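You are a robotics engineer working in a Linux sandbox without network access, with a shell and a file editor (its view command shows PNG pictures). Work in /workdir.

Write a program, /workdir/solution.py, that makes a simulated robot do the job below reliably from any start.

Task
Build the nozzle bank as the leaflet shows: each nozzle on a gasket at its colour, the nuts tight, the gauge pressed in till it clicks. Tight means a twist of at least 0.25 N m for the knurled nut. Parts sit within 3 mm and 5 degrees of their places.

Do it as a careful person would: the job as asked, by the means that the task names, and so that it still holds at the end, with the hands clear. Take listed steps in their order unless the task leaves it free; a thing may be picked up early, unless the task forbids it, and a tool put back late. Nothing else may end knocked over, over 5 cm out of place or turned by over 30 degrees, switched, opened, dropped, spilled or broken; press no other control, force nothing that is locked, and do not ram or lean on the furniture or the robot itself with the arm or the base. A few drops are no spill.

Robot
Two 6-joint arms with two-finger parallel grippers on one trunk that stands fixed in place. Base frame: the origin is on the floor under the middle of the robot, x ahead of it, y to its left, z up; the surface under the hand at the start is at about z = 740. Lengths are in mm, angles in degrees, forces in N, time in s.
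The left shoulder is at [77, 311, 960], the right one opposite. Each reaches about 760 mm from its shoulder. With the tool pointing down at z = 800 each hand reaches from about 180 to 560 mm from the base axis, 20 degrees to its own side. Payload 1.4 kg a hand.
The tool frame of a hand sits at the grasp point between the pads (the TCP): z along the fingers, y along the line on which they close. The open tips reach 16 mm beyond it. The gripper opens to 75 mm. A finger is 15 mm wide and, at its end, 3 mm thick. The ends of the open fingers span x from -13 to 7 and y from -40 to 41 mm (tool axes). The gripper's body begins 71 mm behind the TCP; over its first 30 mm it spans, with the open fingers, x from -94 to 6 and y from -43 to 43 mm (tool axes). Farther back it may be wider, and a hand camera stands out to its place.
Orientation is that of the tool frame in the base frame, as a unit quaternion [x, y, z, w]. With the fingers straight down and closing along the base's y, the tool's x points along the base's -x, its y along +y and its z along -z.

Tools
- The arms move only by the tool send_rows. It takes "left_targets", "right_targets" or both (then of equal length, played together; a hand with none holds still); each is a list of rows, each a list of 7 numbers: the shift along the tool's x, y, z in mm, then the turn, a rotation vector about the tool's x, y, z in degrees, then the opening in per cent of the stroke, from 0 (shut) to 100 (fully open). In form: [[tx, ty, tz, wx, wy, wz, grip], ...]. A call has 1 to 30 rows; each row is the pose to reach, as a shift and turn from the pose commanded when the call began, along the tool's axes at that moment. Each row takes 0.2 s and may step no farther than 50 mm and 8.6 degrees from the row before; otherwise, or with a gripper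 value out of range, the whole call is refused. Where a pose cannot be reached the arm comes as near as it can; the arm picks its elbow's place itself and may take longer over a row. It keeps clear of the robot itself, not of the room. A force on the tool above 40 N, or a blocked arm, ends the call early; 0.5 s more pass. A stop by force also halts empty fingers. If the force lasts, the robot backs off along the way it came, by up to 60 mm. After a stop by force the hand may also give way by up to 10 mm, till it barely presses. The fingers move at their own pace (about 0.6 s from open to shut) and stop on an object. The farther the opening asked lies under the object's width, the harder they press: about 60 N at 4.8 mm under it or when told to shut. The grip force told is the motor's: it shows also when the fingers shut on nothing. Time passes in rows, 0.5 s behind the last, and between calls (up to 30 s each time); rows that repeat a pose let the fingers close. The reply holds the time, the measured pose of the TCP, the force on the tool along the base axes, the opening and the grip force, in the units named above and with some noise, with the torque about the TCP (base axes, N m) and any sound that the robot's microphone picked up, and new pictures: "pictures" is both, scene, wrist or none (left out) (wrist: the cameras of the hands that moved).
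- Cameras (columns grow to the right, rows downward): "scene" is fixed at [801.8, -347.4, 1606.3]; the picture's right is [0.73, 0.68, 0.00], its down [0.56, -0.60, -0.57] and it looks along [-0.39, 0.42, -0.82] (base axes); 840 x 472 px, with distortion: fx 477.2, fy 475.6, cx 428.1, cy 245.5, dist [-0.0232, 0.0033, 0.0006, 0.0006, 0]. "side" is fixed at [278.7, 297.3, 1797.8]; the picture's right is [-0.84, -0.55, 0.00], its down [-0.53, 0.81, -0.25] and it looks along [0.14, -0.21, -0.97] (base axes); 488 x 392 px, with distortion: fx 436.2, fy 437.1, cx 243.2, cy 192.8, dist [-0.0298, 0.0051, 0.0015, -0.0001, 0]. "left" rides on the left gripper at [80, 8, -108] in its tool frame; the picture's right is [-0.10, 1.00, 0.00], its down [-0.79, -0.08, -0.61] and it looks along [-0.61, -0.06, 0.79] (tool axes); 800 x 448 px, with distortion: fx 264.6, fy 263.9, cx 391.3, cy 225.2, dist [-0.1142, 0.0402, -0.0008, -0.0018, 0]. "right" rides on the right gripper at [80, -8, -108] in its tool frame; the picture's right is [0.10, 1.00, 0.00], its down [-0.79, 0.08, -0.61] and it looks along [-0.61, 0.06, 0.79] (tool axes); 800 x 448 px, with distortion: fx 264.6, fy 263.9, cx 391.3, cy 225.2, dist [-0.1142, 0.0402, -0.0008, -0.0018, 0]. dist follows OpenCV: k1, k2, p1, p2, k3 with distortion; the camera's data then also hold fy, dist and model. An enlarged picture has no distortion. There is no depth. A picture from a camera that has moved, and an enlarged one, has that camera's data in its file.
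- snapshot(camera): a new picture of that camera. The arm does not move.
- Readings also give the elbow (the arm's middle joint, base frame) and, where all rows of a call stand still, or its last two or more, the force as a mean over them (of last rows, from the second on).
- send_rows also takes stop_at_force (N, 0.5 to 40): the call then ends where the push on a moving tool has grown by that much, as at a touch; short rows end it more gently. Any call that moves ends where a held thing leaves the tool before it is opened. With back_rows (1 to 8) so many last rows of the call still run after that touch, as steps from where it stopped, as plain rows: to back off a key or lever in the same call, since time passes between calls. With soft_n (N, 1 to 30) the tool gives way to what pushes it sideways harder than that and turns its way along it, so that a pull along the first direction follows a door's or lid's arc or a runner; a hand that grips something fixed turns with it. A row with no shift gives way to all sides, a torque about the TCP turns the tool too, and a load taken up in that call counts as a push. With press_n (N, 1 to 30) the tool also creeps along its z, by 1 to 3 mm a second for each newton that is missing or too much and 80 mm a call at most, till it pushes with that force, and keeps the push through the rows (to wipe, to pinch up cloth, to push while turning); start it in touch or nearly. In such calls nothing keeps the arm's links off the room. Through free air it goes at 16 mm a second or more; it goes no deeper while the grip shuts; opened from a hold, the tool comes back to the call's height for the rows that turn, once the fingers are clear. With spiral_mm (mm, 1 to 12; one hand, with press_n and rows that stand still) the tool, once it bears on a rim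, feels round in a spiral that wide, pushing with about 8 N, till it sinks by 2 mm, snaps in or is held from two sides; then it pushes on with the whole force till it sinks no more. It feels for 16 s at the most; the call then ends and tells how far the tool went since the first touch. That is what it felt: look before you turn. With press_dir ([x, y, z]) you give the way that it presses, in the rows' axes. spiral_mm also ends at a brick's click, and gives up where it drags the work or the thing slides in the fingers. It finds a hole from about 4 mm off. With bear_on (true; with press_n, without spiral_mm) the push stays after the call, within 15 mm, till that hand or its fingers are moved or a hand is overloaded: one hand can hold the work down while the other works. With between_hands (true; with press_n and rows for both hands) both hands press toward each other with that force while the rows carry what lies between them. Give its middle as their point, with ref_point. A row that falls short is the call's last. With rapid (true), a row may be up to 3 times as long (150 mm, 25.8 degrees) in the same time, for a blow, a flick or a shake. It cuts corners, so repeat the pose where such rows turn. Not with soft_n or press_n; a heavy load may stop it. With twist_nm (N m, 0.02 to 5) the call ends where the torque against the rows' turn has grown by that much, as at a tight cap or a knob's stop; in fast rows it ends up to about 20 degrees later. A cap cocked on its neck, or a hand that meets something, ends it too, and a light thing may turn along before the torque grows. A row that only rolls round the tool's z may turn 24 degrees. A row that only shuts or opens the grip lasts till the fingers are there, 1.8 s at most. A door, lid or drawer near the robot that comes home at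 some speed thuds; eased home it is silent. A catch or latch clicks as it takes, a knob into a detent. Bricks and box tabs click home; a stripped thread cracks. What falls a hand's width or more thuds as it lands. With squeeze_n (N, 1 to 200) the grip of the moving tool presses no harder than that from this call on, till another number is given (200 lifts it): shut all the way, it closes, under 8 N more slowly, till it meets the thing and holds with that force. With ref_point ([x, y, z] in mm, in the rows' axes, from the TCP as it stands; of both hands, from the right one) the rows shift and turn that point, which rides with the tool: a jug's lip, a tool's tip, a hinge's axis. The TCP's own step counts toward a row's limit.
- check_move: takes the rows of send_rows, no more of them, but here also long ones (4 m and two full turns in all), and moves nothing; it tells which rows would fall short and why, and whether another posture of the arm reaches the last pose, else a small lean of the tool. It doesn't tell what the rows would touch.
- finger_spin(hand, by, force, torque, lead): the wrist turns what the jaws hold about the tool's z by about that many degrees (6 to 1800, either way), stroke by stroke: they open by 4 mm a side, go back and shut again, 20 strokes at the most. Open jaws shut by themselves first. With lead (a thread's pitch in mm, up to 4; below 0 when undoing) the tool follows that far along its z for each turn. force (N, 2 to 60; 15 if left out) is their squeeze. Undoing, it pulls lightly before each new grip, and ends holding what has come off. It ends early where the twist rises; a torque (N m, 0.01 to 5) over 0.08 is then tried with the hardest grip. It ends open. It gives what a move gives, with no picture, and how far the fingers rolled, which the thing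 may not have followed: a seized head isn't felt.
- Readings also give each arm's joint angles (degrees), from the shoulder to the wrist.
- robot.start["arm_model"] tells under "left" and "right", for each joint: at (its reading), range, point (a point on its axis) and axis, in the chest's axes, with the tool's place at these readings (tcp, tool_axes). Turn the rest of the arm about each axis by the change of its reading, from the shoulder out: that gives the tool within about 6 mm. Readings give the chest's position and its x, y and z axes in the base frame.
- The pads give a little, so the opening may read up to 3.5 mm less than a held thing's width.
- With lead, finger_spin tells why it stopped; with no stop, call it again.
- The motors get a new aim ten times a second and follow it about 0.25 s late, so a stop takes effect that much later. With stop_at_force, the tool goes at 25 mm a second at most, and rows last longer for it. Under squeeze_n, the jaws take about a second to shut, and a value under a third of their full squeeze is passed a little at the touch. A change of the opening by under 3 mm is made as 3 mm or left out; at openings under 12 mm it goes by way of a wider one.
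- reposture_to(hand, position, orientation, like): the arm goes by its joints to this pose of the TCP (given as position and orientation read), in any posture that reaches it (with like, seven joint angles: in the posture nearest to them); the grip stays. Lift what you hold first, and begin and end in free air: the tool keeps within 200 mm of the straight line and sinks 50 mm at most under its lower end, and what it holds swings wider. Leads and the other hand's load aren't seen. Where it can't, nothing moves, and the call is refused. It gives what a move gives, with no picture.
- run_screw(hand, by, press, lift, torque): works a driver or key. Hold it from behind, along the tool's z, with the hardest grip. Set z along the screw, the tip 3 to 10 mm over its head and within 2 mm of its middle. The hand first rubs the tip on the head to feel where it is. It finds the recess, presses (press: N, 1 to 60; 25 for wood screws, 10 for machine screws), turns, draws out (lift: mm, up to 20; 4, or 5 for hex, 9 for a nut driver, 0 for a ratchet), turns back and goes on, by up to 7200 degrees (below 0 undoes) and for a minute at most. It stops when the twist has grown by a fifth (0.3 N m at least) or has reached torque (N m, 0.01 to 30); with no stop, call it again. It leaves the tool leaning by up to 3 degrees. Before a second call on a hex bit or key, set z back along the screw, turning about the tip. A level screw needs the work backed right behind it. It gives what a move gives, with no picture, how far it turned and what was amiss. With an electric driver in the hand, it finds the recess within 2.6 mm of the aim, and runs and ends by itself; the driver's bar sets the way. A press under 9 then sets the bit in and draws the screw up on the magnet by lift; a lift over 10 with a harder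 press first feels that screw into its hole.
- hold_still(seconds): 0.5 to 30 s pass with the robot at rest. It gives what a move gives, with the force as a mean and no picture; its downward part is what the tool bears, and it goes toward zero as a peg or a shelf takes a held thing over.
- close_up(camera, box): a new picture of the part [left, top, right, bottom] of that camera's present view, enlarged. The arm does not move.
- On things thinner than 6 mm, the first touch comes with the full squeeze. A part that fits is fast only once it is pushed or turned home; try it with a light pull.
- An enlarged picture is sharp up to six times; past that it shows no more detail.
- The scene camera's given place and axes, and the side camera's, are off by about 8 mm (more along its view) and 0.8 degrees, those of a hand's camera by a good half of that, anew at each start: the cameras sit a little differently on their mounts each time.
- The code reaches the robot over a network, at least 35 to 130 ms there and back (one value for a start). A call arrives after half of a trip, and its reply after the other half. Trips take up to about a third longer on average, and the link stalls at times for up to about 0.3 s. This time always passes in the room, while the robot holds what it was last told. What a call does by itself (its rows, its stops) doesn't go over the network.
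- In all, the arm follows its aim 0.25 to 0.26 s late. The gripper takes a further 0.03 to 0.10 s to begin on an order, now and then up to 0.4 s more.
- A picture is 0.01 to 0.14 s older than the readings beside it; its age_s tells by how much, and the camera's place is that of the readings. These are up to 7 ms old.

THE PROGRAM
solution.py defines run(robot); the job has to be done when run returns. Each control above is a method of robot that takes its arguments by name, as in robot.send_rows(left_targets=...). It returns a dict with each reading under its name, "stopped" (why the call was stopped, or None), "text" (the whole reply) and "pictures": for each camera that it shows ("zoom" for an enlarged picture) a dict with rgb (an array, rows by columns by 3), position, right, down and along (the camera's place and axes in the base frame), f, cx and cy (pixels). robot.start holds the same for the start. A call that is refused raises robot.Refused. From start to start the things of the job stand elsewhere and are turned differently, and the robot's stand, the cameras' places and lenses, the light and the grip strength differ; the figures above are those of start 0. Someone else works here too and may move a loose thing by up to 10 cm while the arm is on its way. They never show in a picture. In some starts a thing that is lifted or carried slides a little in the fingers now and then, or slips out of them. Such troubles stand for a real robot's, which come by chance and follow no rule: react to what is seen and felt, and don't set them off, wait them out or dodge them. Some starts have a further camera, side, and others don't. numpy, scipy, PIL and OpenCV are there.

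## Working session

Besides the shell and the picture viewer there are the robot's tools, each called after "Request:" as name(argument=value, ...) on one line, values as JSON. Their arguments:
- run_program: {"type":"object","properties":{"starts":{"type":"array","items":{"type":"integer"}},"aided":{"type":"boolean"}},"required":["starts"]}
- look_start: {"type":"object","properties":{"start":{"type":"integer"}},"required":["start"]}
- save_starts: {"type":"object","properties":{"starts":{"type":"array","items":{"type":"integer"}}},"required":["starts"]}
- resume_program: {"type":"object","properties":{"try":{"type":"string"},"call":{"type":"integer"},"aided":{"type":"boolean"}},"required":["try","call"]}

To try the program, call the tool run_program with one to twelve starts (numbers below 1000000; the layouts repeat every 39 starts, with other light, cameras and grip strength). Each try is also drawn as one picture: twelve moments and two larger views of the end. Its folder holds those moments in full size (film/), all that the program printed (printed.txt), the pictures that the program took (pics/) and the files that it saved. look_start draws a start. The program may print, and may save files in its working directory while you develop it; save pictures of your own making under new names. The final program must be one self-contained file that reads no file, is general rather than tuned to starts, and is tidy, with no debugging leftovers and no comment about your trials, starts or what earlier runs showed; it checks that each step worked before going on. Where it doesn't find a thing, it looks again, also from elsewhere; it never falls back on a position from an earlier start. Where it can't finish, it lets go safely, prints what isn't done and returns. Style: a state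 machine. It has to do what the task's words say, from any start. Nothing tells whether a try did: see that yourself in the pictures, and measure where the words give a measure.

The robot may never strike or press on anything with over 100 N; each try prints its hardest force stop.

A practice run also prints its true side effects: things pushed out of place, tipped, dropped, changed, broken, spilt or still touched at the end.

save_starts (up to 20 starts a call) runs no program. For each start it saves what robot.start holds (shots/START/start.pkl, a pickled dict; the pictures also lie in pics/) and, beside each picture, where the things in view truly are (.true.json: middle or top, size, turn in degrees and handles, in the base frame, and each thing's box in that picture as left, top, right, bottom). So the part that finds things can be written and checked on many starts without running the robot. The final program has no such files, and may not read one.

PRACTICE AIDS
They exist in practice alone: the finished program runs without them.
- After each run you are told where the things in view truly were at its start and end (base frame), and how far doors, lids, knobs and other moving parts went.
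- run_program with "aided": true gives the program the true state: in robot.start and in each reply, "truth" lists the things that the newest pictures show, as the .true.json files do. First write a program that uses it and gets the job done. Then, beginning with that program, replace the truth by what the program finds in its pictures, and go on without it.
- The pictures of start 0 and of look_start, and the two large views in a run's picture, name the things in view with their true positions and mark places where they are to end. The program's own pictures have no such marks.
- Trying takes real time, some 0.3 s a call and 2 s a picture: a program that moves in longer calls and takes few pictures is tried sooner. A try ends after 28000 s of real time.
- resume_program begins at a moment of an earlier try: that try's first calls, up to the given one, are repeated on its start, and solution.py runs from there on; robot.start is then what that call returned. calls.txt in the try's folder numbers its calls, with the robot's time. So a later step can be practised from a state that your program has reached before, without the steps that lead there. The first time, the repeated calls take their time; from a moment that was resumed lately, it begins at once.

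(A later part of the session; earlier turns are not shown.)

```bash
            raise Lost(f"no {parts[0].name} has been found")
        return self.tighten if action == "tighten" else self.plan

    def clear_station(self):
        """Finds a place in easy reach for the block; parts that are in the way there go first."""
        for station, blockers in self.planner.stations():
            self.station, self.transfer = station, self.planner.block_transfer(station)
            if self.transfer and not blockers:
                return self.fetch_block
            if self.transfer:
                self.part, self.seat = blockers[0], None
                self.transfer = self.planner.next_transfer(self.part, None, [Thing("station", BLOCK, station)])
            if self.transfer:
                return self.pick
        raise Lost("there is no way to fetch the block")

    def fetch_block(self):
        hand, height = self.use(self.transfer.arm), self.planner.carry_height(self.station)
        hand.take(self.world.block, self.transfer.take)
        hand.lift_block(height)
        hand.carry_block(self.station, self.transfer.put, height)
        return self.choose

    def plan(self):
        self.transfer = self.planner.next_transfer(self.part, self.seat)
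        if not self.transfer:
            raise Lost(f"there is no way to take the {self.part.name}")
        return self.pick

    def pick(self):
        self.use(self.transfer.arm).pick(self.part, self.transfer.take)
        return self.fit if self.transfer.seat else self.set_down

    def set_down(self):
        self.hand.set_down(self.transfer.put)
        return self.choose

    def fit(self):
        self.hand.seat_part(self.seat, self.transfer.put)
        return self.choose

    def tighten(self):
        stroke = self.planner.spin(self.part)
        if not stroke:
            raise Lost("there is no room to turn the nut")
        self.use(stroke[0]).tighten(self.part, *stroke[1:])
        return self.choose

    def recover(self):
        """Frees the hand that was at work, without dropping anything."""
        hand, arm = self.hand, self.hand.arm
        if hand.holding():
            tool = arm.held.shape is not BLOCK and not self.setbacks["putting away"] and self.planner.put_away(arm)
            self.setbacks["putting away"] = 1
            if tool:
                arm.back_off(self.world.way_out(arm.held))
                hand.set_down(tool)
            else:
                self.lost = True
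                hand.put_down_here()
        else:
            if arm.held:
                self.lost = True
                hand.let_go()
            elif arm.grip == 0:
                arm.set_opening(arm.opening + 13)
            arm.back_off(30 if arm.tool.p[2] < 850 else 2)
        self.setbacks["putting away"] = 0
        return self.finish if self.out_of_tries() else self.survey if self.lost else self.choose

    def finish(self):
        for self.hand in self.hands:
            self.hand.park()


def run(robot):
    Job(robot).run()
E
python3 - <<'E'
def sub(p,pairs):
    s=open(p).read()
    for a,b in pairs:
        assert a in s,(p,a); s=s.replace(a,b)
    open(p,'w').write(s)
sub('src/e_world.py',[
("    def covers(self, without=()):",'''    def loose(self):
        return [part for part in self.things([self.board, self.block]) if not part.port]

    def place_block(self, pose):
        """Notes a new pose of the block, and of all that sits on it."""
        for part in self.parts:
            if part.port:
                part.pose = pose @ self.block.pose.inverse() @ part.pose
        self.block.pose = pose

    def covers(self, without=()):'''),
('"""The way of resting that a fitted pose stands for."""','"""The plain way of resting that a fitted pose stands for, if any."""'),
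("< 1 else pose\n","< 1 else None\n"),
("    def clearance(",'''    def way_down(self, thing, pose):
        """How far a thing can sink from a pose till it meets the ground or something on it."""
        hull = pose(thing.shape.hull)
        depths = np.arange(0, max((hull[:, 2] - self.ground(hull)).min(), 0) + 1, 1.0)
        blocked = self.room(hull - depths[:, None, None] * Z, self.things([thing])) < 0
        return depths[np.argmax(blocked)] if blocked.any() else depths[-1]

    def way_out(self, part):
        """How far a part must rise to be clear of what it is stuck on."""
        tops = [other.pose(other.shape.hull)[:, 2].max() for other in self.things([part, self.board, self.block])
                if norm((other.middle - part.middle)[:2]) < 12]
        return max([22] + [top + 12 - part.pose.p[2] for top in tops])

    def clearance('''),
])
sub('src/f_search.py',[("takers[0].pose = self.world.at_rest(shape, fit.pose)","takers[0].pose = self.world.at_rest(shape, fit.pose) or fit.pose")])
sub('src/a_base.py',[("    def __len__(self):\n        return len(self.p)\n\n","")])
sub('src/g_plan.py',[
("    def stations(self):",'''    def block_is_handy(self):
        pose = self.world.block.pose
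        return pose.tilt < 2 and np.isfinite(self.in_reach(pose))

    def stations(self):'''),
("block, parts = self.world.block, [p for p in self.world.parts if p.pose is not None and not p.port]","block, parts = self.world.block, self.world.loose()"),
("""[p for p in self.world.things([self.world.block, self.world.board])
                 if not p.port and norm(""","[p for p in self.world.loose() if norm("),
])
sub('dev_job.py',[
("_wrap(Hand,'insert',lambda s,r,seat,like: note('  insert',seat.port,round(r,1),","_wrap(Hand,'stroke',lambda s,r,nut,span,sq: note('  stroke',sq,np.round(r,2).tolist(),s.arm.tool(GRIPS[NUT].pad)-nut.pose(GRIPS[NUT].point)))\n_wrap(Hand,'sits',lambda s,r,p,v: note('  sits',p.name,p.port,r,p.fast))\n_wrap(Hand,'press',lambda s,r: note('  press',r,s.height_on_block()))\n_wrap(Hand,'lift_block',lambda s,r,h: note('  lifted',h,(s.arm.tool@s.arm.held.in_hand).p,round((s.arm.tool@s.arm.held.in_hand).tilt,1),s.arm.q,s.arm.load))\n_wrap(Hand,'insert',lambda s,r,seat,like: note('  insert',seat.port,r,"),
("('survey','fetch_block',","('survey','inspect','fetch_block',"),
("job.hand=job.hands[0]","job.hand=job.hands[0]; job.surveys=1"),
("note('  settle',s.tool.p-g.p)","note('  settle',g.minus(s.tool))"),
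])
E
grep -n "len(tools)\|len(poses)\|len(self.tools)" src/*.py; ./mk.sh; cat t9.py
```

```text
353:0.72/0.74 366:0.76/0.64 379:0.66/0.35 393:0.73/0.28 402:0.65/0.24 412:0.71/0.43 424:0.66/0.24 433:0.67/0.34 443:0.64/0.30 454:0.76/0.56 461:0.80/0.45 473:0.72/0.17 518:0.68/0.47 532:0.66/0.06 550:0.69/0.11 38:0.65/1.00 41:0.76/1.00 88:0.72/0.92 91:0.75/1.00 99:0.80/1.00 101:0.81/1.00 105:0.76/1.00 115:0.76/0.93 127:0.80/0.96 140:0.74/0.90 150:0.78/0.93 161:0.75/0.86 172:0.79/0.88 221:0.70/0.87 233:0.64/0.37 245:0.76/0.57 256:0.68/0.37 262:0.65/0.39 272:0.74/0.79 284:0.77/0.79 295:0.76/0.71 300:0.77/0.76 303:0.78/0.65 310:0.65/0.77 312:0.65/0.77 317:0.72/0.75 330:0.60/0.27 340:0.76/0.30 353:0.72/0.74 364:0.77/0.69 
from devlib import *
class R: pass
def world(s):
    T=truth(s); r=R(); r.start=pickle.load(open(f'shots/{s}/start.pkl','rb')); W=World(board_truth(T)); A=[Arm(r,h) for h in ('left','right')]
    rng=np.random.default_rng(s)
    for t in T:
        n=t['name']; c=np.array(t['centre'],float)
        if 'block' in n: W.block.pose=level(*c[:2],748,t['yaw'])@Pose([-11,0,0]); continue
        p=[p for p in W.parts if p.name in n and p.pose is None and 'board' not in n]
        if not p: continue
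        p=p[0]; h=19 if p.shape is GAUGE else p.shape.middle[2]
        if t['tilt']>45: p.pose=W.rest(p.shape,c,97,rng.uniform(0,360))
        elif t['tilt']>2: p.pose=W.perches(p.shape,c)[-4]
        else: p.pose=Pose(c-h*Z)
    return W,A
def desc(t): return f"{t.arm.name[0]}{180-t.take.tilt:.0f}>{180-t.put.tilt:.0f}:{t.cost:.1f}"
def stage(W,p,t):
    pose=t.put@t.take.inverse()@p.pose; tilt=min(p.shape.rests,key=lambda r:abs(r-pose.tilt)); p.pose=W.rest(p.shape,pose(p.shape.middle),tilt,azimuth(pose.axis))
if __name__=='__main__':
  for s in map(int,sys.argv[1:]):
    W,A=world(s); P=Planner(W,A); t0=time.time(); out=[]
    for st,bl in P.stations():
        t=P.block_transfer(st)
        if t: break
    if not t: out.append('NO BLOCK'); st,bl=P.stations()[0]
    out.append(f"st {st.p[:2]} {st.yaw:.0f} h{P.carry_height(st)-740:.0f} {desc(t) if t else ''} blockers {[p.name for p in bl]}")
    for p in bl:
        t=P.next_transfer(p,None,[Thing('x',BLOCK,st)]); out.append(desc(t) if t else 'NOMOVE')
        if t: stage(W,p,t)
    W.block.pose=st
    for group in (W.gaskets,W.nozzles,W.nuts,[W.gauge]):
        out.append('|')
        ports=sorted(PORT_X,key=lambda c:-st([PORT_X[c],0,0])[1]) if len(group)>1 else ['socket']
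        for port in ports:
            seat=Seat(port,group[0].shape); c=[p for p in group if not p.port and p.pose is not None and (group is not W.nozzles or port in p.name)]
            if not c: out.append('absent'); continue
            p=max(c,key=lambda p:p.middle[1]) ; o=[]
            for k in range(4):
                t=P.next_transfer(p,seat); o.append(desc(t) if t else f'FAIL{p.middle}')
                if not t or t.seat: break
                stage(W,p,t)
            out.append('+'.join(o)); p.port=port; p.pose=seat.pose(W.block)
    print(s,' '.join(out),f'{time.time()-t0:.0f}s',flush=True)
```

```bash
cd /workdir; ls; wc -l src/*.py; cat mk.sh; cat src/a_base.py src/b_shapes.py
```

```text
aims.py
build.py
cal.py
col0.py
dev0.py
dev_job.py
dev_rec.py
devlib.py
dv.py
fitdev.py
geo0.py
geo1.py
geo2.py
kept.py
kin.py
lay.py
mk.sh
mont.py
pics
replay.py
runs
shots
sol.py
solution.py
src
src_bak1
st.py
start0
t1.py
t10.py
t11.py
t12.py
t13.py
t2.py
t3.py
t4.py
t5.py
t6.py
t7.py
t8.py
t9.py
t_board.py
t_fing.py
t_fr.py
t_fr2.py
t_fr3.py
t_kin.py
t_sb.py
v
x1.py
x2.py
  137 src/a_base.py
  219 src/b_shapes.py
  296 src/c_vision.py
  287 src/d_arm.py
  158 src/e_world.py
  110 src/f_search.py
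  243 src/g_plan.py
  368 src/h_skills.py
  207 src/i_job.py
 2025 total
#!/bin/bash
# mk.sh            dev build
# mk.sh RUN CALL   dev build that resumes
cd /workdir; python3 build.py dev_rec.py dev_job.py
if [ -n "$1" ]; then python3 -c "
import glob,base64
f=glob.glob('runs/$1*/state_$2.pkl')[0]
open('solution.py','a').write('\nimport base64\nRESUME=($2,base64.b64decode(%r))\n'%base64.b64encode(open(f,'rb').read()))"; fi
python3 -c "import ast;ast.parse(open('/workdir/solution.py').read())"
"""Builds the nozzle bank: gaskets, nozzles, nuts and gauge on the manifold block.

Lengths are in mm, angles in degrees, forces in N and torques in N m. The world frame is
the robot's base frame, pinned to the board by the hand cameras.
"""
from collections import Counter, namedtuple
from functools import cached_property, lru_cache
from itertools import product

import cv2
import numpy as np
from scipy.optimize import least_squares
from scipy.spatial.transform import Rotation

X, Y, Z = np.eye(3)
TABLE_Z, BOARD_Z = 740.0, 748.0
TABLE_FRONT = -405.0   # the table's near edge, from the middle of the board


class Setback(Exception):
    """A step did not work out; the state machine looks again and tries anew."""


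# ---------------------------------------------------------------------------- geometry

def norm(v):
    return np.linalg.norm(v, axis=-1)


def unit(v):
    v = np.asarray(v, float)
    return v / (norm(v)[..., None] + 1e-12)


def apply(matrix, v):
    return (matrix @ np.asarray(v, float)[..., None])[..., 0]


def transposed(matrix):
    return np.swapaxes(matrix, -1, -2)


def turn(vector):
    """Rotation matrix (or a stack of them) of a rotation vector in degrees."""
    vector = np.radians(vector)
    return Rotation.from_rotvec(vector.reshape(-1, 3)).as_matrix().reshape(vector.shape + (3,))


def turn_vector(matrix):
    vector = Rotation.from_matrix(matrix.reshape(-1, 3, 3)).as_rotvec()
    return np.degrees(vector).reshape(matrix.shape[:-1])


def about(axis, degrees):
    return turn(np.multiply.outer(degrees, axis))


def angle(a, b):
    return np.degrees(np.arccos(np.clip((unit(a) * unit(b)).sum(-1), -1, 1)))


def wrap(degrees):
    return (degrees + 180) % 360 - 180


def azimuth(v):
    return np.degrees(np.arctan2(v[..., 1], v[..., 0]))


def heading(degrees):
    return about(Z, degrees)[..., 0]


def swing(a, b):
    """The shortest rotation that takes direction a to direction b."""
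    axis = np.cross(a, b)
    return turn(unit(axis if norm(axis) > 1e-9 else np.cross(a, X + 0.3 * Y)) * angle(a, b))


def grid(*axes):
    """All combinations of the given values, one column per axis."""
    return np.stack(np.meshgrid(*axes, indexing="ij"), -1).reshape(-1, len(axes)).astype(float)


class Pose:
    """A rigid placement, or a stack of them: origin p and axes R."""

    def __init__(self, p=(0, 0, 0), R=np.eye(3)):
        p, R = np.asarray(p, float), np.asarray(R, float)
        stack = np.broadcast_shapes(p.shape[:-1], R.shape[:-2])
        self.p, self.R = np.broadcast_to(p, stack + (3,)), np.broadcast_to(R, stack + (3, 3))

    def __matmul__(self, other):
        return Pose(self.p + apply(self.R, other.p), self.R @ other.R)

    def __call__(self, points):
        origin = self.p if self.p.ndim == 1 else self.p[:, None]
        return np.asarray(points, float) @ transposed(self.R) + origin

    def __getitem__(self, index):
        return Pose(self.p[index], self.R[index])

    def inverse(self):
        return Pose(-apply(transposed(self.R), self.p), transposed(self.R))

    def shifted(self, shift):
        return Pose(self.p + shift, self.R)

    def moved(self, step, pivot=None):
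        """Turned by step[3:] about the pivot (else its origin) and shifted by step[:3]."""
        pivot, rotation = self.p if pivot is None else pivot, turn(step[..., 3:])
        return Pose(pivot + apply(rotation, self.p - pivot) + step[..., :3], rotation @ self.R)

    def minus(self, other):
        """The step that takes the other pose to this one."""
        return np.concatenate([self.p - other.p, turn_vector(self.R @ transposed(other.R))], -1)

    @property
    def axis(self):
        return self.R[..., 2]

    @property
    def yaw(self):
        return azimuth(self.R[..., 0])

    @property
    def tilt(self):
        return angle(self.axis, Z)


def level(x, y, z, yaw=0.0):
    return Pose([x, y, z], about(Z, yaw))


def tool_axes(yaw, tilt=0.0):
    """Fingers down with the hand camera facing along yaw; tilt leans the fingertips that way."""
    return about(Z, yaw) @ about(-Y, tilt) @ np.diag([-1.0, 1.0, -1.0])


# ---------------------------------------------------------------------------- shapes

def ring(z, radius, x=0.0, y=0.0):
    """Points and tangents of a level circle."""
    outward = heading(np.linspace(0, 360, max(16, int(2.5 * radius)), endpoint=False))
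    return outward * radius + [x, y, z], np.cross(Z, outward)


def line(a, b, spacing=3.0):
    """Points and tangents of a straight edge."""
    a, b = np.array(a, float), np.array(b, float)
    count = max(2, int(norm(b - a) / spacing))
    shares = (np.arange(count)[:, None] + 0.7) / (count + 0.4)
    return a + shares * (b - a), np.tile(unit(b - a), (count, 1))


def polygon(corners, spacing=3.0):
    return [line(a, b, spacing) for a, b in zip(corners, corners[1:] + corners[:1])]


def rings(*circles):
    return np.vstack([ring(*circle)[0] for circle in circles])


class Shape:
    """What a thing looks like and the room it takes, in its own frame.

    Cylinders are (x, y, radius, bottom, top), boxes are (low corner, high corner), patches
    give surface points by colour, and rests are the tilts at which it can lie on a table.
    """

    def __init__(self, edges=(), cylinders=(), boxes=(), patches=None, middle=(0, 0, 0), rests=(0,)):
        self.fixed_edges, self.rests = list(edges), rests
        self.cylinders = np.array(cylinders, float).reshape(-1, 5)
        self.boxes = np.array(boxes, float).reshape(-1, 2, 3)
        self.patches = patches or {}
        self.middle = np.array(middle, float)

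    def edges(self, eye):
        """Points and tangents of the edges that show from the eye."""
        found = self.fixed_edges + self.silhouettes(eye)
        points, tangents = (np.vstack(column) for column in zip(*found))
        shown = ~self.hides(points, eye)
        return points[shown], tangents[shown]

    def silhouettes(self, eye):
        found = []
        for x, y, radius, bottom, top in self.cylinders:
            sight = eye[:2] - [x, y]
            if norm(sight) > 1.2 * radius and top - bottom > 6:
                spread = np.degrees(np.arccos(radius / norm(sight)))
                for side in radius * heading(azimuth(sight) + np.array([-spread, spread])):
                    found.append(line(side + [x, y, bottom], side + [x, y, top], 2.5))
        return found

    def hides(self, points, eye, skin=0.3):
        """Which points this shape covers from the eye."""
        sight = eye - points
        sight = np.where(abs(sight) < 1e-6, 1e-6, sight)
        hidden = np.zeros(len(points), bool)
        for x, y, radius, bottom, top in self.cylinders:
            span = np.sort((np.array([[bottom + skin], [top - skin]]) - points[:, 2]) / sight[:, 2], 0)
            near, far = np.clip(span, 0, 1)
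            start, way = points[:, :2] - [x, y], sight[:, :2]
            share = np.clip(-(start * way).sum(1) / (way * way).sum(1), near, far)
            hidden |= (far > near) & (norm(start + share[:, None] * way) < radius - skin)
        for low, high in self.boxes:
            a, b = (low + skin - points) / sight, (high - skin - points) / sight
            hidden |= np.minimum(a, b).max(1).clip(0) < np.maximum(a, b).min(1).clip(None, 1)
        return hidden

    def distance(self, points):
        """How far the points are from the shape; below zero inside it."""
        overhangs = [abs(points - (low + high) / 2) - (high - low) / 2 for low, high in self.boxes]
        for x, y, radius, bottom, top in self.cylinders:
            height = abs(points[..., 2] - (bottom + top) / 2) - (top - bottom) / 2
            overhangs.append(np.stack([norm(points[..., :2] - [x, y]) - radius, height], -1))
        return np.min([norm(o.clip(0)) + o.max(-1).clip(None, 0) for o in overhangs], 0)

    def outward(self, points):
        """The directions of the surface at these points."""
        return np.stack([self.distance(points + d) - self.distance(points - d) for d in np.eye(3)], -1)

    @cached_property
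    def hull(self):
        """Points spread over the outside."""
        points = [rings((bottom, r, x, y), ((bottom + top) / 2, r, x, y), (top, r, x, y))[::2]
                  for x, y, r, bottom, top in self.cylinders]
        for low, high in self.boxes:
            counts = np.ceil((high - low) / 18).astype(int) + 1
            lattice = grid(*map(np.linspace, low, high, counts))
            points.append(lattice[((lattice == low) | (lattice == high)).any(1)])
        return np.vstack(points)

    @cached_property
    def reach(self):
        """Radius about the middle that holds the whole shape."""
        return norm(self.hull - self.middle).max()


class BoardShape(Shape):
    """The board with its four gasket posts and the gauge holder; its top is at z = 0."""

    HALF = np.array([150.0, 360.0, 0.0])
    POSTS = [(-118, 168, 9), (-118, 106, 9), (-118, -53, 9), (-118, -115, 9)]
    HOLDER = (-115, -180, 6)

    def __init__(self, edges=()):
        stands = [(x, y, 11, 0, z) for x, y, z in self.POSTS] + [(*self.HOLDER[:2], 13, 0, 20)]
        super().__init__(edges, stands, [(-self.HALF - 8 * Z, self.HALF)])

    def silhouettes(self, eye):
        found = []
        for across, along in ((X, Y), (-X, Y), (Y, X), (-Y, X)):
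            out, run = across * (self.HALF - 0.2), along * self.HALF
            foot = out - Z * (7.8 if eye @ across > out @ across else 0.2)
            found.append(line(foot - run, foot + run, 6))
        return found


# The block's frame lies on the middle of its underside; x points to the inlet.
PORT_X = {"yellow": -82.1, "blue": -12.1, "green": 57.9, "red": 127.9}
PORT_Y, SOCKET_X = 4.4, -139.3
BOSS_TOP, SPIGOT_TOP, SOCKET_TOP = 50.0, 60.0, 52.0


def block_shape():
    edges = polygon([(-162, -31.6, 35.6), (162, -31.6, 35.6), (162, 31.6, 35.6), (-162, 31.6, 35.6)], 8)
    edges += [ring(SOCKET_TOP, 8.8, SOCKET_X, PORT_Y), ring(SOCKET_TOP, 5.8, SOCKET_X, PORT_Y),
              ring(36, 9, SOCKET_X, PORT_Y)]
    cylinders = [(SOCKET_X, PORT_Y, 8.9, 36, SOCKET_TOP)]
    patches = {"yellow": rings((44, 8.9, SOCKET_X, PORT_Y))}
    for colour, x in PORT_X.items():
        edges += polygon([(x - 20, -29.6, 36), (x + 20, -29.6, 36), (x + 20, -18.7, 36), (x - 20, -18.7, 36)])
        edges += polygon([(x - 20, -32, 11), (x + 20, -32, 11), (x + 20, -32, 29), (x - 20, -32, 29)])
        edges += [ring(36, 16.1, x, PORT_Y), ring(BOSS_TOP, 15, x, PORT_Y), ring(BOSS_TOP, 6.7, x, PORT_Y),
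                  ring(SPIGOT_TOP, 4.1, x, PORT_Y), ring(SPIGOT_TOP, 5.4, x, PORT_Y)]
        cylinders += [(x, PORT_Y, 16.2, 36, BOSS_TOP - 0.8), (x, PORT_Y, 6.6, 49, SPIGOT_TOP - 1.2)]
        label = grid(x + np.array([-17, -13, 13, 17]), [-27, -24, -21], [36])
        patches[colour] = np.vstack([label, patches.get(colour, label[:0])])
    boxes = [((-162.5, -32, 0), (162.5, 32, 36)), ((162, -11, 7), (184, 11, 29))]
    return Shape(edges, cylinders, boxes, patches, (0, 0, 30))


def nozzle_shape(colour):
    circles = [(0, 14.5), (4.4, 14.3), (19.8, 10), (40.2, 10.1), (42.3, 8.7), (42.3, 6.5), (0, 7)]
    band = {colour: rings((22, 10.1), (29, 10.1), (36, 10.1))}
    return Shape([ring(*c) for c in circles], [(0, 0, 14.4, 0, 4), (0, 0, 10, 4, 41)], [], band, 21 * Z, (0, 97))


BOARD = BoardShape()
STOCKED_BOARD = BoardShape([ring(z + 4, 14.5, x, y) for x, y, z in BoardShape.POSTS])
BEAM = Shape([line((162, -420, z), (162, 420, z), 8) for z in (795, 858)], [], [((-40, -430, 795), (162, 430, 858))],
             middle=(162, 0, 826))
LEAFLET = Shape(boxes=[((0, -330, 0), (200, 330, 300))])
BLOCK = block_shape()
NOZZLES = {colour: nozzle_shape(colour) for colour in PORT_X}
GASKET = Shape([ring(0.3, 14.6), ring(3.5, 14.6), ring(3.5, 7.1), ring(0.3, 7.1)], [(0, 0, 14.6, 0, 3.5)], [],
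               {"pale": rings((3.5, 11), (0, 11))}, 2 * Z)
NUT = Shape([ring(0.3, 20.55), ring(21, 20.15), ring(21, 10.7), ring(0, 16.5)], [(0, 0, 20.5, 0, 20.6)], [],
            {"yellow": rings((6, 20.6), (15, 20.6), (21, 15), (0, 18.5))}, 10.5 * Z, (0, 90, 180))
GAUGE = Shape([ring(0, 4), ring(20.7, 20), ring(35.4, 20.4), ring(38, 20.3), ring(38, 18.8)],
              [(0, 0, 4, 0, 20.7), (0, 0, 20.1, 20.7, 37.8)], [],
              {"pale": rings((38, 9), (38, 15)), "dark": rings((28, 20.2), (20.7, 14)),
               "yellow": rings((8, 4.1))[::2]}, 25 * Z, (0, 51, 90, 180))

# A finger by its sections: place along the tool's z, thickness, and the pad's far edge in x.
FINGER_FRONT, FINGER_TIP = 7.0, 16.0
FINGER = np.array([(16, 2.65, -3.6), (13, 3.3, -6.4), (8, 4.1, -11.1), (0, 5.5, -17.8), (-6, 6.5, -21.2),
                   (-12, 7.75, -24.9), (-20, 11.1, -30.1), (-30, 15.2, -36.3), (-40, 19.3, -43),
                   (-50, 23.4, -62), (-60, 25.5, -94)])


class HandShape(Shape):
    """The gripper at an opening, in the tool frame."""

    def __init__(self, opening):
        self.half = opening / 2
        span = max(self.half + 26, 50)
        edges, boxes = [], [((-94, -span, -101), (FINGER_FRONT, span, -58))]
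        for side in (-1, 1):
            pad = side * self.half
            edges.append(line((FINGER_FRONT - 1, pad, FINGER_TIP), (FINGER[0, 2], pad, FINGER_TIP)))
            for (z0, thick0, far0), (z1, thick1, far1) in zip(FINGER, FINGER[1:]):
                outer0, outer1 = pad + side * thick0, pad + side * thick1
                if z1 > -55:
                    edges.append(line((FINGER_FRONT, outer0, z0), (FINGER_FRONT, outer1, z1), 2))
                if z1 > -45 and opening > 25:
                    edges.append(line((far0, pad, z0), (far1, pad, z1), 2))
                boxes.append(((far1, min(pad, outer1), z1), (FINGER_FRONT, max(pad, outer1), z0)))
        super().__init__(edges, [], boxes)

    def edges(self, eye):
        return tuple(np.vstack(column) for column in zip(*self.fixed_edges))

    @cached_property
    def fingers(self):
        points = []
        for z in (16, 13, 9, 4, -2, -10, -20, -32, -45):
            thick, far = (np.interp(-z, -FINGER[:, 0], FINGER[:, k]) for k in (1, 2))
            xs = np.linspace(far, FINGER_FRONT, 3 + int(-far / 14))
            points.append(grid(xs, np.outer([-1, 1], [self.half, self.half + thick]).ravel(), [z]))
        return np.vstack(points)

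    @cached_property
    def body(self):
        """Points of the rails, the wrist and the camera."""
        span = self.boxes[0, 1, 1]
        return np.vstack([grid(np.linspace(-94, 7, 5), np.linspace(-span, span, 5), [-60]),
                          grid([-94, -44, 7], [-span, 0, span], [-101]),
                          rings((-150, 42, -44), (-205, 42, -44))[::13],
                          grid([60, 78, 96], [-26, 0, 26], [-126, -90]), grid([35], [-15, 15], [-115])])


@lru_cache(maxsize=200)
def hand_shape(opening):
    return HandShape(opening)
```

```bash
cd /workdir; cat src/c_vision.py
```

```text
# ---------------------------------------------------------------------------- vision

DIRECTIONS = 8
COLOURS = ("yellow", "red", "green", "blue", "pale", "dark")


def ramp(values, low, high):
    return np.clip((values - low) / (high - low), 0, 1)


def sample(image, pixels):
    pixels = pixels.astype(np.float32)
    return cv2.remap(image, pixels[..., 0], pixels[..., 1], cv2.INTER_LINEAR, borderMode=cv2.BORDER_REPLICATE)


class Image:
    """Pixels, with the maps of edges and colours that are drawn from them."""

    def __init__(self, rgb):
        self.rgb = np.ascontiguousarray(rgb)
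        self.size = np.array(rgb.shape[1::-1])
        self.spread_maps = {}

    @cached_property
    def lab(self):
        lab = cv2.cvtColor(self.rgb.astype(np.float32) / 255, cv2.COLOR_RGB2Lab)
        return cv2.GaussianBlur(lab, (0, 0), 0.7)

    @cached_property
    def chroma(self):
        """Logarithms of red and of blue against green, which shadows leave alone."""
        logs = np.log(cv2.GaussianBlur(self.rgb.astype(np.float32), (0, 0), 0.7) + 10)
        return logs[..., 0] - logs[..., 1], logs[..., 2] - logs[..., 1]

    @cached_property
    def colours(self):
        (red, blue), light = self.chroma, self.lab[..., 0]
        bluish = np.maximum(ramp(red, -0.5, -0.7), ramp(red, -0.12, -0.22) * ramp(light, 48, 58))
        return {"yellow": ramp(blue, -0.15, -0.35) * ramp(red, -0.2, -0.08) * ramp(red + 0.25 * blue, 0.35, 0.2),
                "red": ramp(red + 0.25 * blue, 0.2, 0.4),
                "green": ramp(red, -0.17, -0.3) * ramp(blue, -0.14, -0.25),
                "blue": bluish * ramp(blue, 0, 0.08),
                "pale": ramp(light, 35, 55) * ramp(np.hypot(red, blue), 0.25, 0.12),
                "dark": ramp(light, 28, 16)}

    @cached_property
    def maps(self):
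        """One map per edge direction, then one per colour, all from 0 to 1."""
        gx, gy = (cv2.Sobel(self.lab, -1, dx, 1 - dx) / 8 for dx in (1, 0))
        xx, xy, yy = (gx * gx).sum(2), (gx * gy).sum(2), (gy * gy).sum(2)
        normals = heading(np.arange(DIRECTIONS) * 180 / DIRECTIONS).astype(np.float32)
        slopes = np.sqrt(abs(np.array([xx * c * c + 2 * xy * c * s + yy * s * s for c, s, _ in normals])))
        edges = np.minimum(slopes / 4, 1) * (slopes >= 0.9 * slopes.max(0))
        return np.concatenate([edges, [self.colours[c] for c in COLOURS]]).astype(np.float32)

    def spread(self, width):
        """The maps, smeared over so many pixels."""
        if width not in self.spread_maps:
            kernel = np.ones((width | 1, width | 1), np.uint8)
            self.spread_maps[width] = np.array([
                cv2.GaussianBlur(cv2.dilate(m, kernel) if k < DIRECTIONS else m, (0, 0), 0.3 + width / 2)
                for k, m in enumerate(self.maps)])
        return self.spread_maps[width]


class View:
    """An image with its lens, the camera's pose, and the things that stand in its way."""

    def __init__(self, image, focal, centre, distortion, camera, covers=()):
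        self.image, self.focal, self.centre, self.distortion = image, focal, centre, distortion
        self.camera, self.covers = camera, list(covers)

    @classmethod
    def of(cls, picture, camera=None, covers=()):
        if camera is None:
            axes = np.array([picture["right"], picture["down"], picture["along"]]).T
            camera = Pose(picture["position"], turn(turn_vector(axes)))
        focal = np.array([picture["f"], picture.get("fy", picture["f"])])
        centre = np.array([picture["cx"], picture["cy"]])
        return cls(Image(picture["rgb"]), focal, centre, picture.get("dist"), camera, covers)

    def within(self, frame):
        """The same view, told in another frame."""
        back = frame.inverse()
        covers = [(shape, back @ pose) for shape, pose in self.covers]
        return View(self.image, self.focal, self.centre, self.distortion, back @ self.camera, covers)

    def project(self, points):
        local = (points - self.camera.p) @ self.camera.R
        flat = local[..., :2] / np.maximum(local[..., 2:], 1)
        if self.distortion is not None:
            k1, k2, p1, p2 = self.distortion[:4]
            a, b = flat[..., 0], flat[..., 1]
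            r2 = a * a + b * b
            radial = 1 + r2 * (k1 + k2 * r2) + 2 * (p1 * b + p2 * a)
            flat = np.stack([a * radial + p2 * r2, b * radial + p1 * r2], -1)
        return flat * self.focal + self.centre

    def scale(self, point):
        """Pixels per mm at a point."""
        return self.focal[0] / norm(point - self.camera.p)

    def shows(self, points, covers=()):
        pixels = self.project(points)
        shown = ((pixels > 3) & (pixels < self.image.size - 4)).all(-1)
        shown &= angle(points - self.camera.p, self.camera.axis) < 63
        for shape, pose in [*self.covers, *covers]:
            back = pose.inverse()
            shown[shown] = ~shape.hides(back(points[shown]), back(self.camera.p))
        return shown

    def plan(self, xs, ys, z):
        """The picture laid flat on a level plane, with the mask of what it shows."""
        points = grid(xs, ys, [z])
        pixels = self.project(points).reshape(len(xs), len(ys), 2)
        return Image(sample(self.image.rgb, pixels)), self.shows(points).reshape(len(xs), len(ys))

    def crop(self, point, radius, finest=3.0):
        """A small view without distortion that looks straight at a point."""
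        scale = min(self.scale(point) * 1.3, finest)
        half, focal = int(radius * scale) + 6, scale * norm(point - self.camera.p)
        camera = Pose(self.camera.p, swing(self.camera.axis, point - self.camera.p) @ self.camera.R)
        steps = np.arange(-half, half + 1)
        rays = camera(grid(steps, steps, [focal])[:, [1, 0, 2]] / scale).reshape(len(steps), len(steps), 3)
        blur = max(0.4 * self.scale(point) / scale, 0.1)
        rgb = sample(cv2.GaussianBlur(self.image.rgb, (0, 0), blur), self.project(rays))
        return Crop(self, Image(rgb), np.array([focal, focal]), np.array([half, half]), camera)


class Crop(View):
    def __init__(self, whole, image, focal, centre, camera):
        super().__init__(image, focal, centre, None, camera)
        self.whole = whole

    def shows(self, points, covers=()):
        return super().shows(points) & self.whole.shows(points, covers)


class Fit:
    """A pose found in pictures; score is the share of the shape that they bear out."""

    def __init__(self, pose, score=0.0, shown=0.0, information=None):
        self.pose, self.score, self.shown, self.information = pose, score, shown, information


class Sight:
    """A shape as one view shows it."""

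    def __init__(self, view, shape, covers=()):
        self.view, self.shape, self.covers = view, shape, covers

    def outline(self, pose):
        """Edge points that show, their normals in the picture, and their share of all."""
        points, tangents = self.shape.edges(pose.inverse()(self.view.camera.p))
        points, tangents = pose(points), tangents @ pose.R.T
        shown = self.view.shows(points, self.covers)
        points, tangents = points[shown], tangents[shown]
        along = unit(self.view.project(points + 0.01 * tangents) - self.view.project(points))
        return points, along[:, ::-1] * [1, -1], shown.mean()

    def patches(self, pose):
        """Coloured points that show, and the maps they belong to."""
        eye, points, layers = pose.inverse()(self.view.camera.p), [np.zeros((0, 3))], []
        for colour, patch in self.shape.patches.items():
            facing = angle(self.shape.outward(patch), eye - patch) < 70
            patch = pose(patch[facing & ~self.shape.hides(patch, eye)])
            points.append(patch[self.view.shows(patch, self.covers)])
            layers += [DIRECTIONS + COLOURS.index(colour)] * len(points[-1])
        return np.vstack(points), np.array(layers, int)

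    def features(self, pose):
        """Points of edges and patches, their maps and their weights."""
        points, normals, _ = self.outline(pose)
        layers = np.round(azimuth(normals) * DIRECTIONS / 180).astype(int) % DIRECTIONS
        kinds = [(p[::1 + len(p) // 150], k[::1 + len(p) // 150], weight)
                 for p, k, weight in ((points, layers, 0.65), (*self.patches(pose), 0.35))]
        weights = [np.full(len(p), weight / max(len(p), 12)) for p, _, weight in kinds]
        return np.vstack([k[0] for k in kinds]), np.concatenate([k[1] for k in kinds]), np.concatenate(weights)

    def read(self, maps, points, layers):
        pixels = np.clip(self.view.project(points).round(), 0, self.view.image.size - 1).astype(int)
        return maps[layers, pixels[..., 1], pixels[..., 0]]

    def colours(self, pose):
        return self.read(self.view.image.maps, *self.patches(pose))

    def nearest_edges(self, pixels, normals, window):
        """Along each normal: the offset of the likeliest edge, and its strength."""
        offsets = np.arange(-window - 1, window + 1.01, 0.5)
        rays = pixels[:, None] + offsets[:, None] * normals[:, None]
        along = (normals[:, ::-1] * [1, -1])[:, None]
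        profile = sum(sample(self.view.image.lab, rays + k * along) for k in (-1, 0, 1)) / 3
        slope = norm(profile[:, 2:] - profile[:, :-2])
        before, here, after, offsets = slope[:, :-2], slope[:, 1:-1], slope[:, 2:], offsets[2:-2]
        merit = np.sqrt(here) * np.exp(-0.5 * (offsets / (0.6 * window)) ** 2) * (here >= before) * (here > after)
        pick = np.arange(len(pixels)), merit.argmax(1)
        bend = np.minimum(before[pick] - 2 * here[pick] + after[pick], -1e-6)
        fine = np.clip(0.5 * (before[pick] - after[pick]) / bend, -0.5, 0.5)
        return offsets[pick[1]] + 0.5 * fine, here[pick] * (merit[pick] > 0)

    def equations(self, pose, pivot, window):
        """Per edge point: how a step moves it across its edge, how far off it is, and its weight."""
        points, normals, shown = self.outline(pose)
        if len(points) < 8:
            return np.zeros((0, 6)), np.zeros(0), np.zeros(0), shown
        pixels = self.view.project(points)
        offsets, strength = self.nearest_edges(pixels, normals, window)
        nudged = Pose().moved(np.eye(6) * 0.01, pivot)(points)
        slopes = ((self.view.project(nudged) - pixels) * normals).sum(2).T / 0.01
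        return slopes, offsets, ramp(strength, 0.7, 4), shown


class Matcher:
    """Lays a shape over its sights. Spreads are six deviations: shifts, then turns about the pivot."""

    def __init__(self, sights, pivot=None):
        self.sights, self.fixed_pivot = sights, pivot
        self.random = np.random.default_rng(0)

    def pivot(self, pose):
        return pose(self.sights[0].shape.middle) if self.fixed_pivot is None else self.fixed_pivot

    def search(self, guesses, spread, tries, keep):
        """The most likely poses about the guesses, by random search from coarse to fine."""
        runs = [(0, guess, [s.features(guess) for s in self.sights], np.zeros((1, 6))) for guess in guesses]
        runs = [run for run in runs if len(run[2][0][0]) > 10]
        if not runs:
            return []
        points, view = runs[0][2][0][0], self.sights[0].view
        trial = Pose().moved(self.random.normal(size=(30, 6)) * spread, self.pivot(runs[0][1]))
        scatter = np.median(norm(view.project(trial(points)) - view.project(points)))
        widths = [w for w in (11, 7, 4, 2) if w < scatter / 2.2] + [1]
        for stage, width in enumerate(widths):
            share = 1.0 if stage == 0 else min(0.6, 1.2 * widths[stage - 1] / scatter)
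            scored = []
            for _, guess, features, best in runs:
                steps = best[self.random.integers(len(best), size=tries)]
                steps = np.vstack([best, steps + self.random.normal(size=(tries, 6)) * spread * share])
                moves = Pose().moved(steps, self.pivot(guess))
                scores = np.mean([sight.read(sight.view.image.spread(width), moves(points), layers) @ weights
                                  for sight, (points, layers, weights) in zip(self.sights, features)], 0)
                scores -= 0.004 * ((steps / np.maximum(spread, 1e-3)) ** 2).sum(1)
                scored.append((scores.max(), guess, features, steps[np.argsort(-scores)[:10]]))
            runs = sorted(scored, key=lambda run: -run[0])[:keep if stage else 2 * keep]
        return [(guess.moved(best[0], self.pivot(guess)), guess) for _, guess, _, best in runs[:keep]]

    def refine(self, pose, prior, spread, windows=(4, 3, 2, 2)):
        """Pulls the pose onto the edges, held to the prior within the spread."""
        hold = np.diag(1 / np.maximum(spread, 1e-3) ** 2)
        for window in windows:
            pivot = self.pivot(pose)
            *columns, shown = zip(*(sight.equations(pose, pivot, window) for sight in self.sights))
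            slopes, offsets, weights = map(np.concatenate, columns)
            if not len(offsets):
                return Fit(pose)
            drift = np.r_[pivot - (prior @ pose.inverse())(pivot), pose.minus(prior)[3:]]
            step, trust = np.zeros(6), 6 * min(1, 50 * len(self.sights) / len(offsets))
            for _ in range(5):
                robust = weights / (1 + ((offsets - slopes @ step) / (0.25 * window)) ** 2)
                information = trust * (slopes.T * robust) @ slopes
                step = np.linalg.solve(information + hold, trust * slopes.T @ (robust * offsets) - hold @ drift)
            pose = pose.moved(step, pivot)
        score = (weights * np.exp(-0.5 * ((offsets - slopes @ step) / 0.8) ** 2)).sum() / (len(offsets) + 12)
        colours = np.concatenate([sight.colours(pose) for sight in self.sights])
        if len(colours) > 3:
            score *= 0.3 + 0.7 * ramp(colours.mean(), 0, 0.6)
        return Fit(pose, score, max(shown), information)

    def find(self, guesses, spread, tries=400, keep=2):
        spread = np.array(spread, float)
        fits = [self.refine(pose, guess, spread) for pose, guess in self.search(guesses, spread, tries, keep)]
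        return best_of(fits, guesses[0])


def best_of(fits, otherwise=None):
    return max(fits, key=lambda fit: fit.score, default=Fit(otherwise))


def find_board(view):
    """The board's pose from a fixed camera: a blue rectangle on the pale table."""
    cell, xs, ys = 4, np.arange(100, 1050, 4), np.arange(-700, 750, 4)
    image, shown = view.plan(xs, ys, BOARD_Z)
    (red, blue), light = image.chroma, image.lab[..., 0]
    evidence = ramp(blue - red, 0.2, 0.35) * (blue > 0.05) - (blue - red < 0.15) * ramp(light, 30, 45) * (red < 0)
    evidence, half = (evidence * shown).astype(np.float32), 105
    cells, best = grid(*[np.arange(-half, half + 1) * cell] * 2, [0]), (-np.inf, None)
    for yaw in range(-24, 25, 2):
        outside = (abs(cells @ about(Z, yaw)) - BoardShape.HALF).max(1).reshape(2 * half + 1, -1)
        pattern = np.where(outside <= 0, 1, -1.0 * (outside < 40)).astype(np.float32)
        match = cv2.filter2D(evidence, -1, pattern, borderType=cv2.BORDER_CONSTANT)
        i, j = np.unravel_index(match.argmax(), match.shape)
        if match[i, j] > best[0]:
            best = match[i, j], level(xs[i], ys[j], BOARD_Z, yaw)
    return Matcher([Sight(view, STOCKED_BOARD)]).find([best[1]], [8, 8, 4, 0.4, 0.4, 1.2], 1500, 1)
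```

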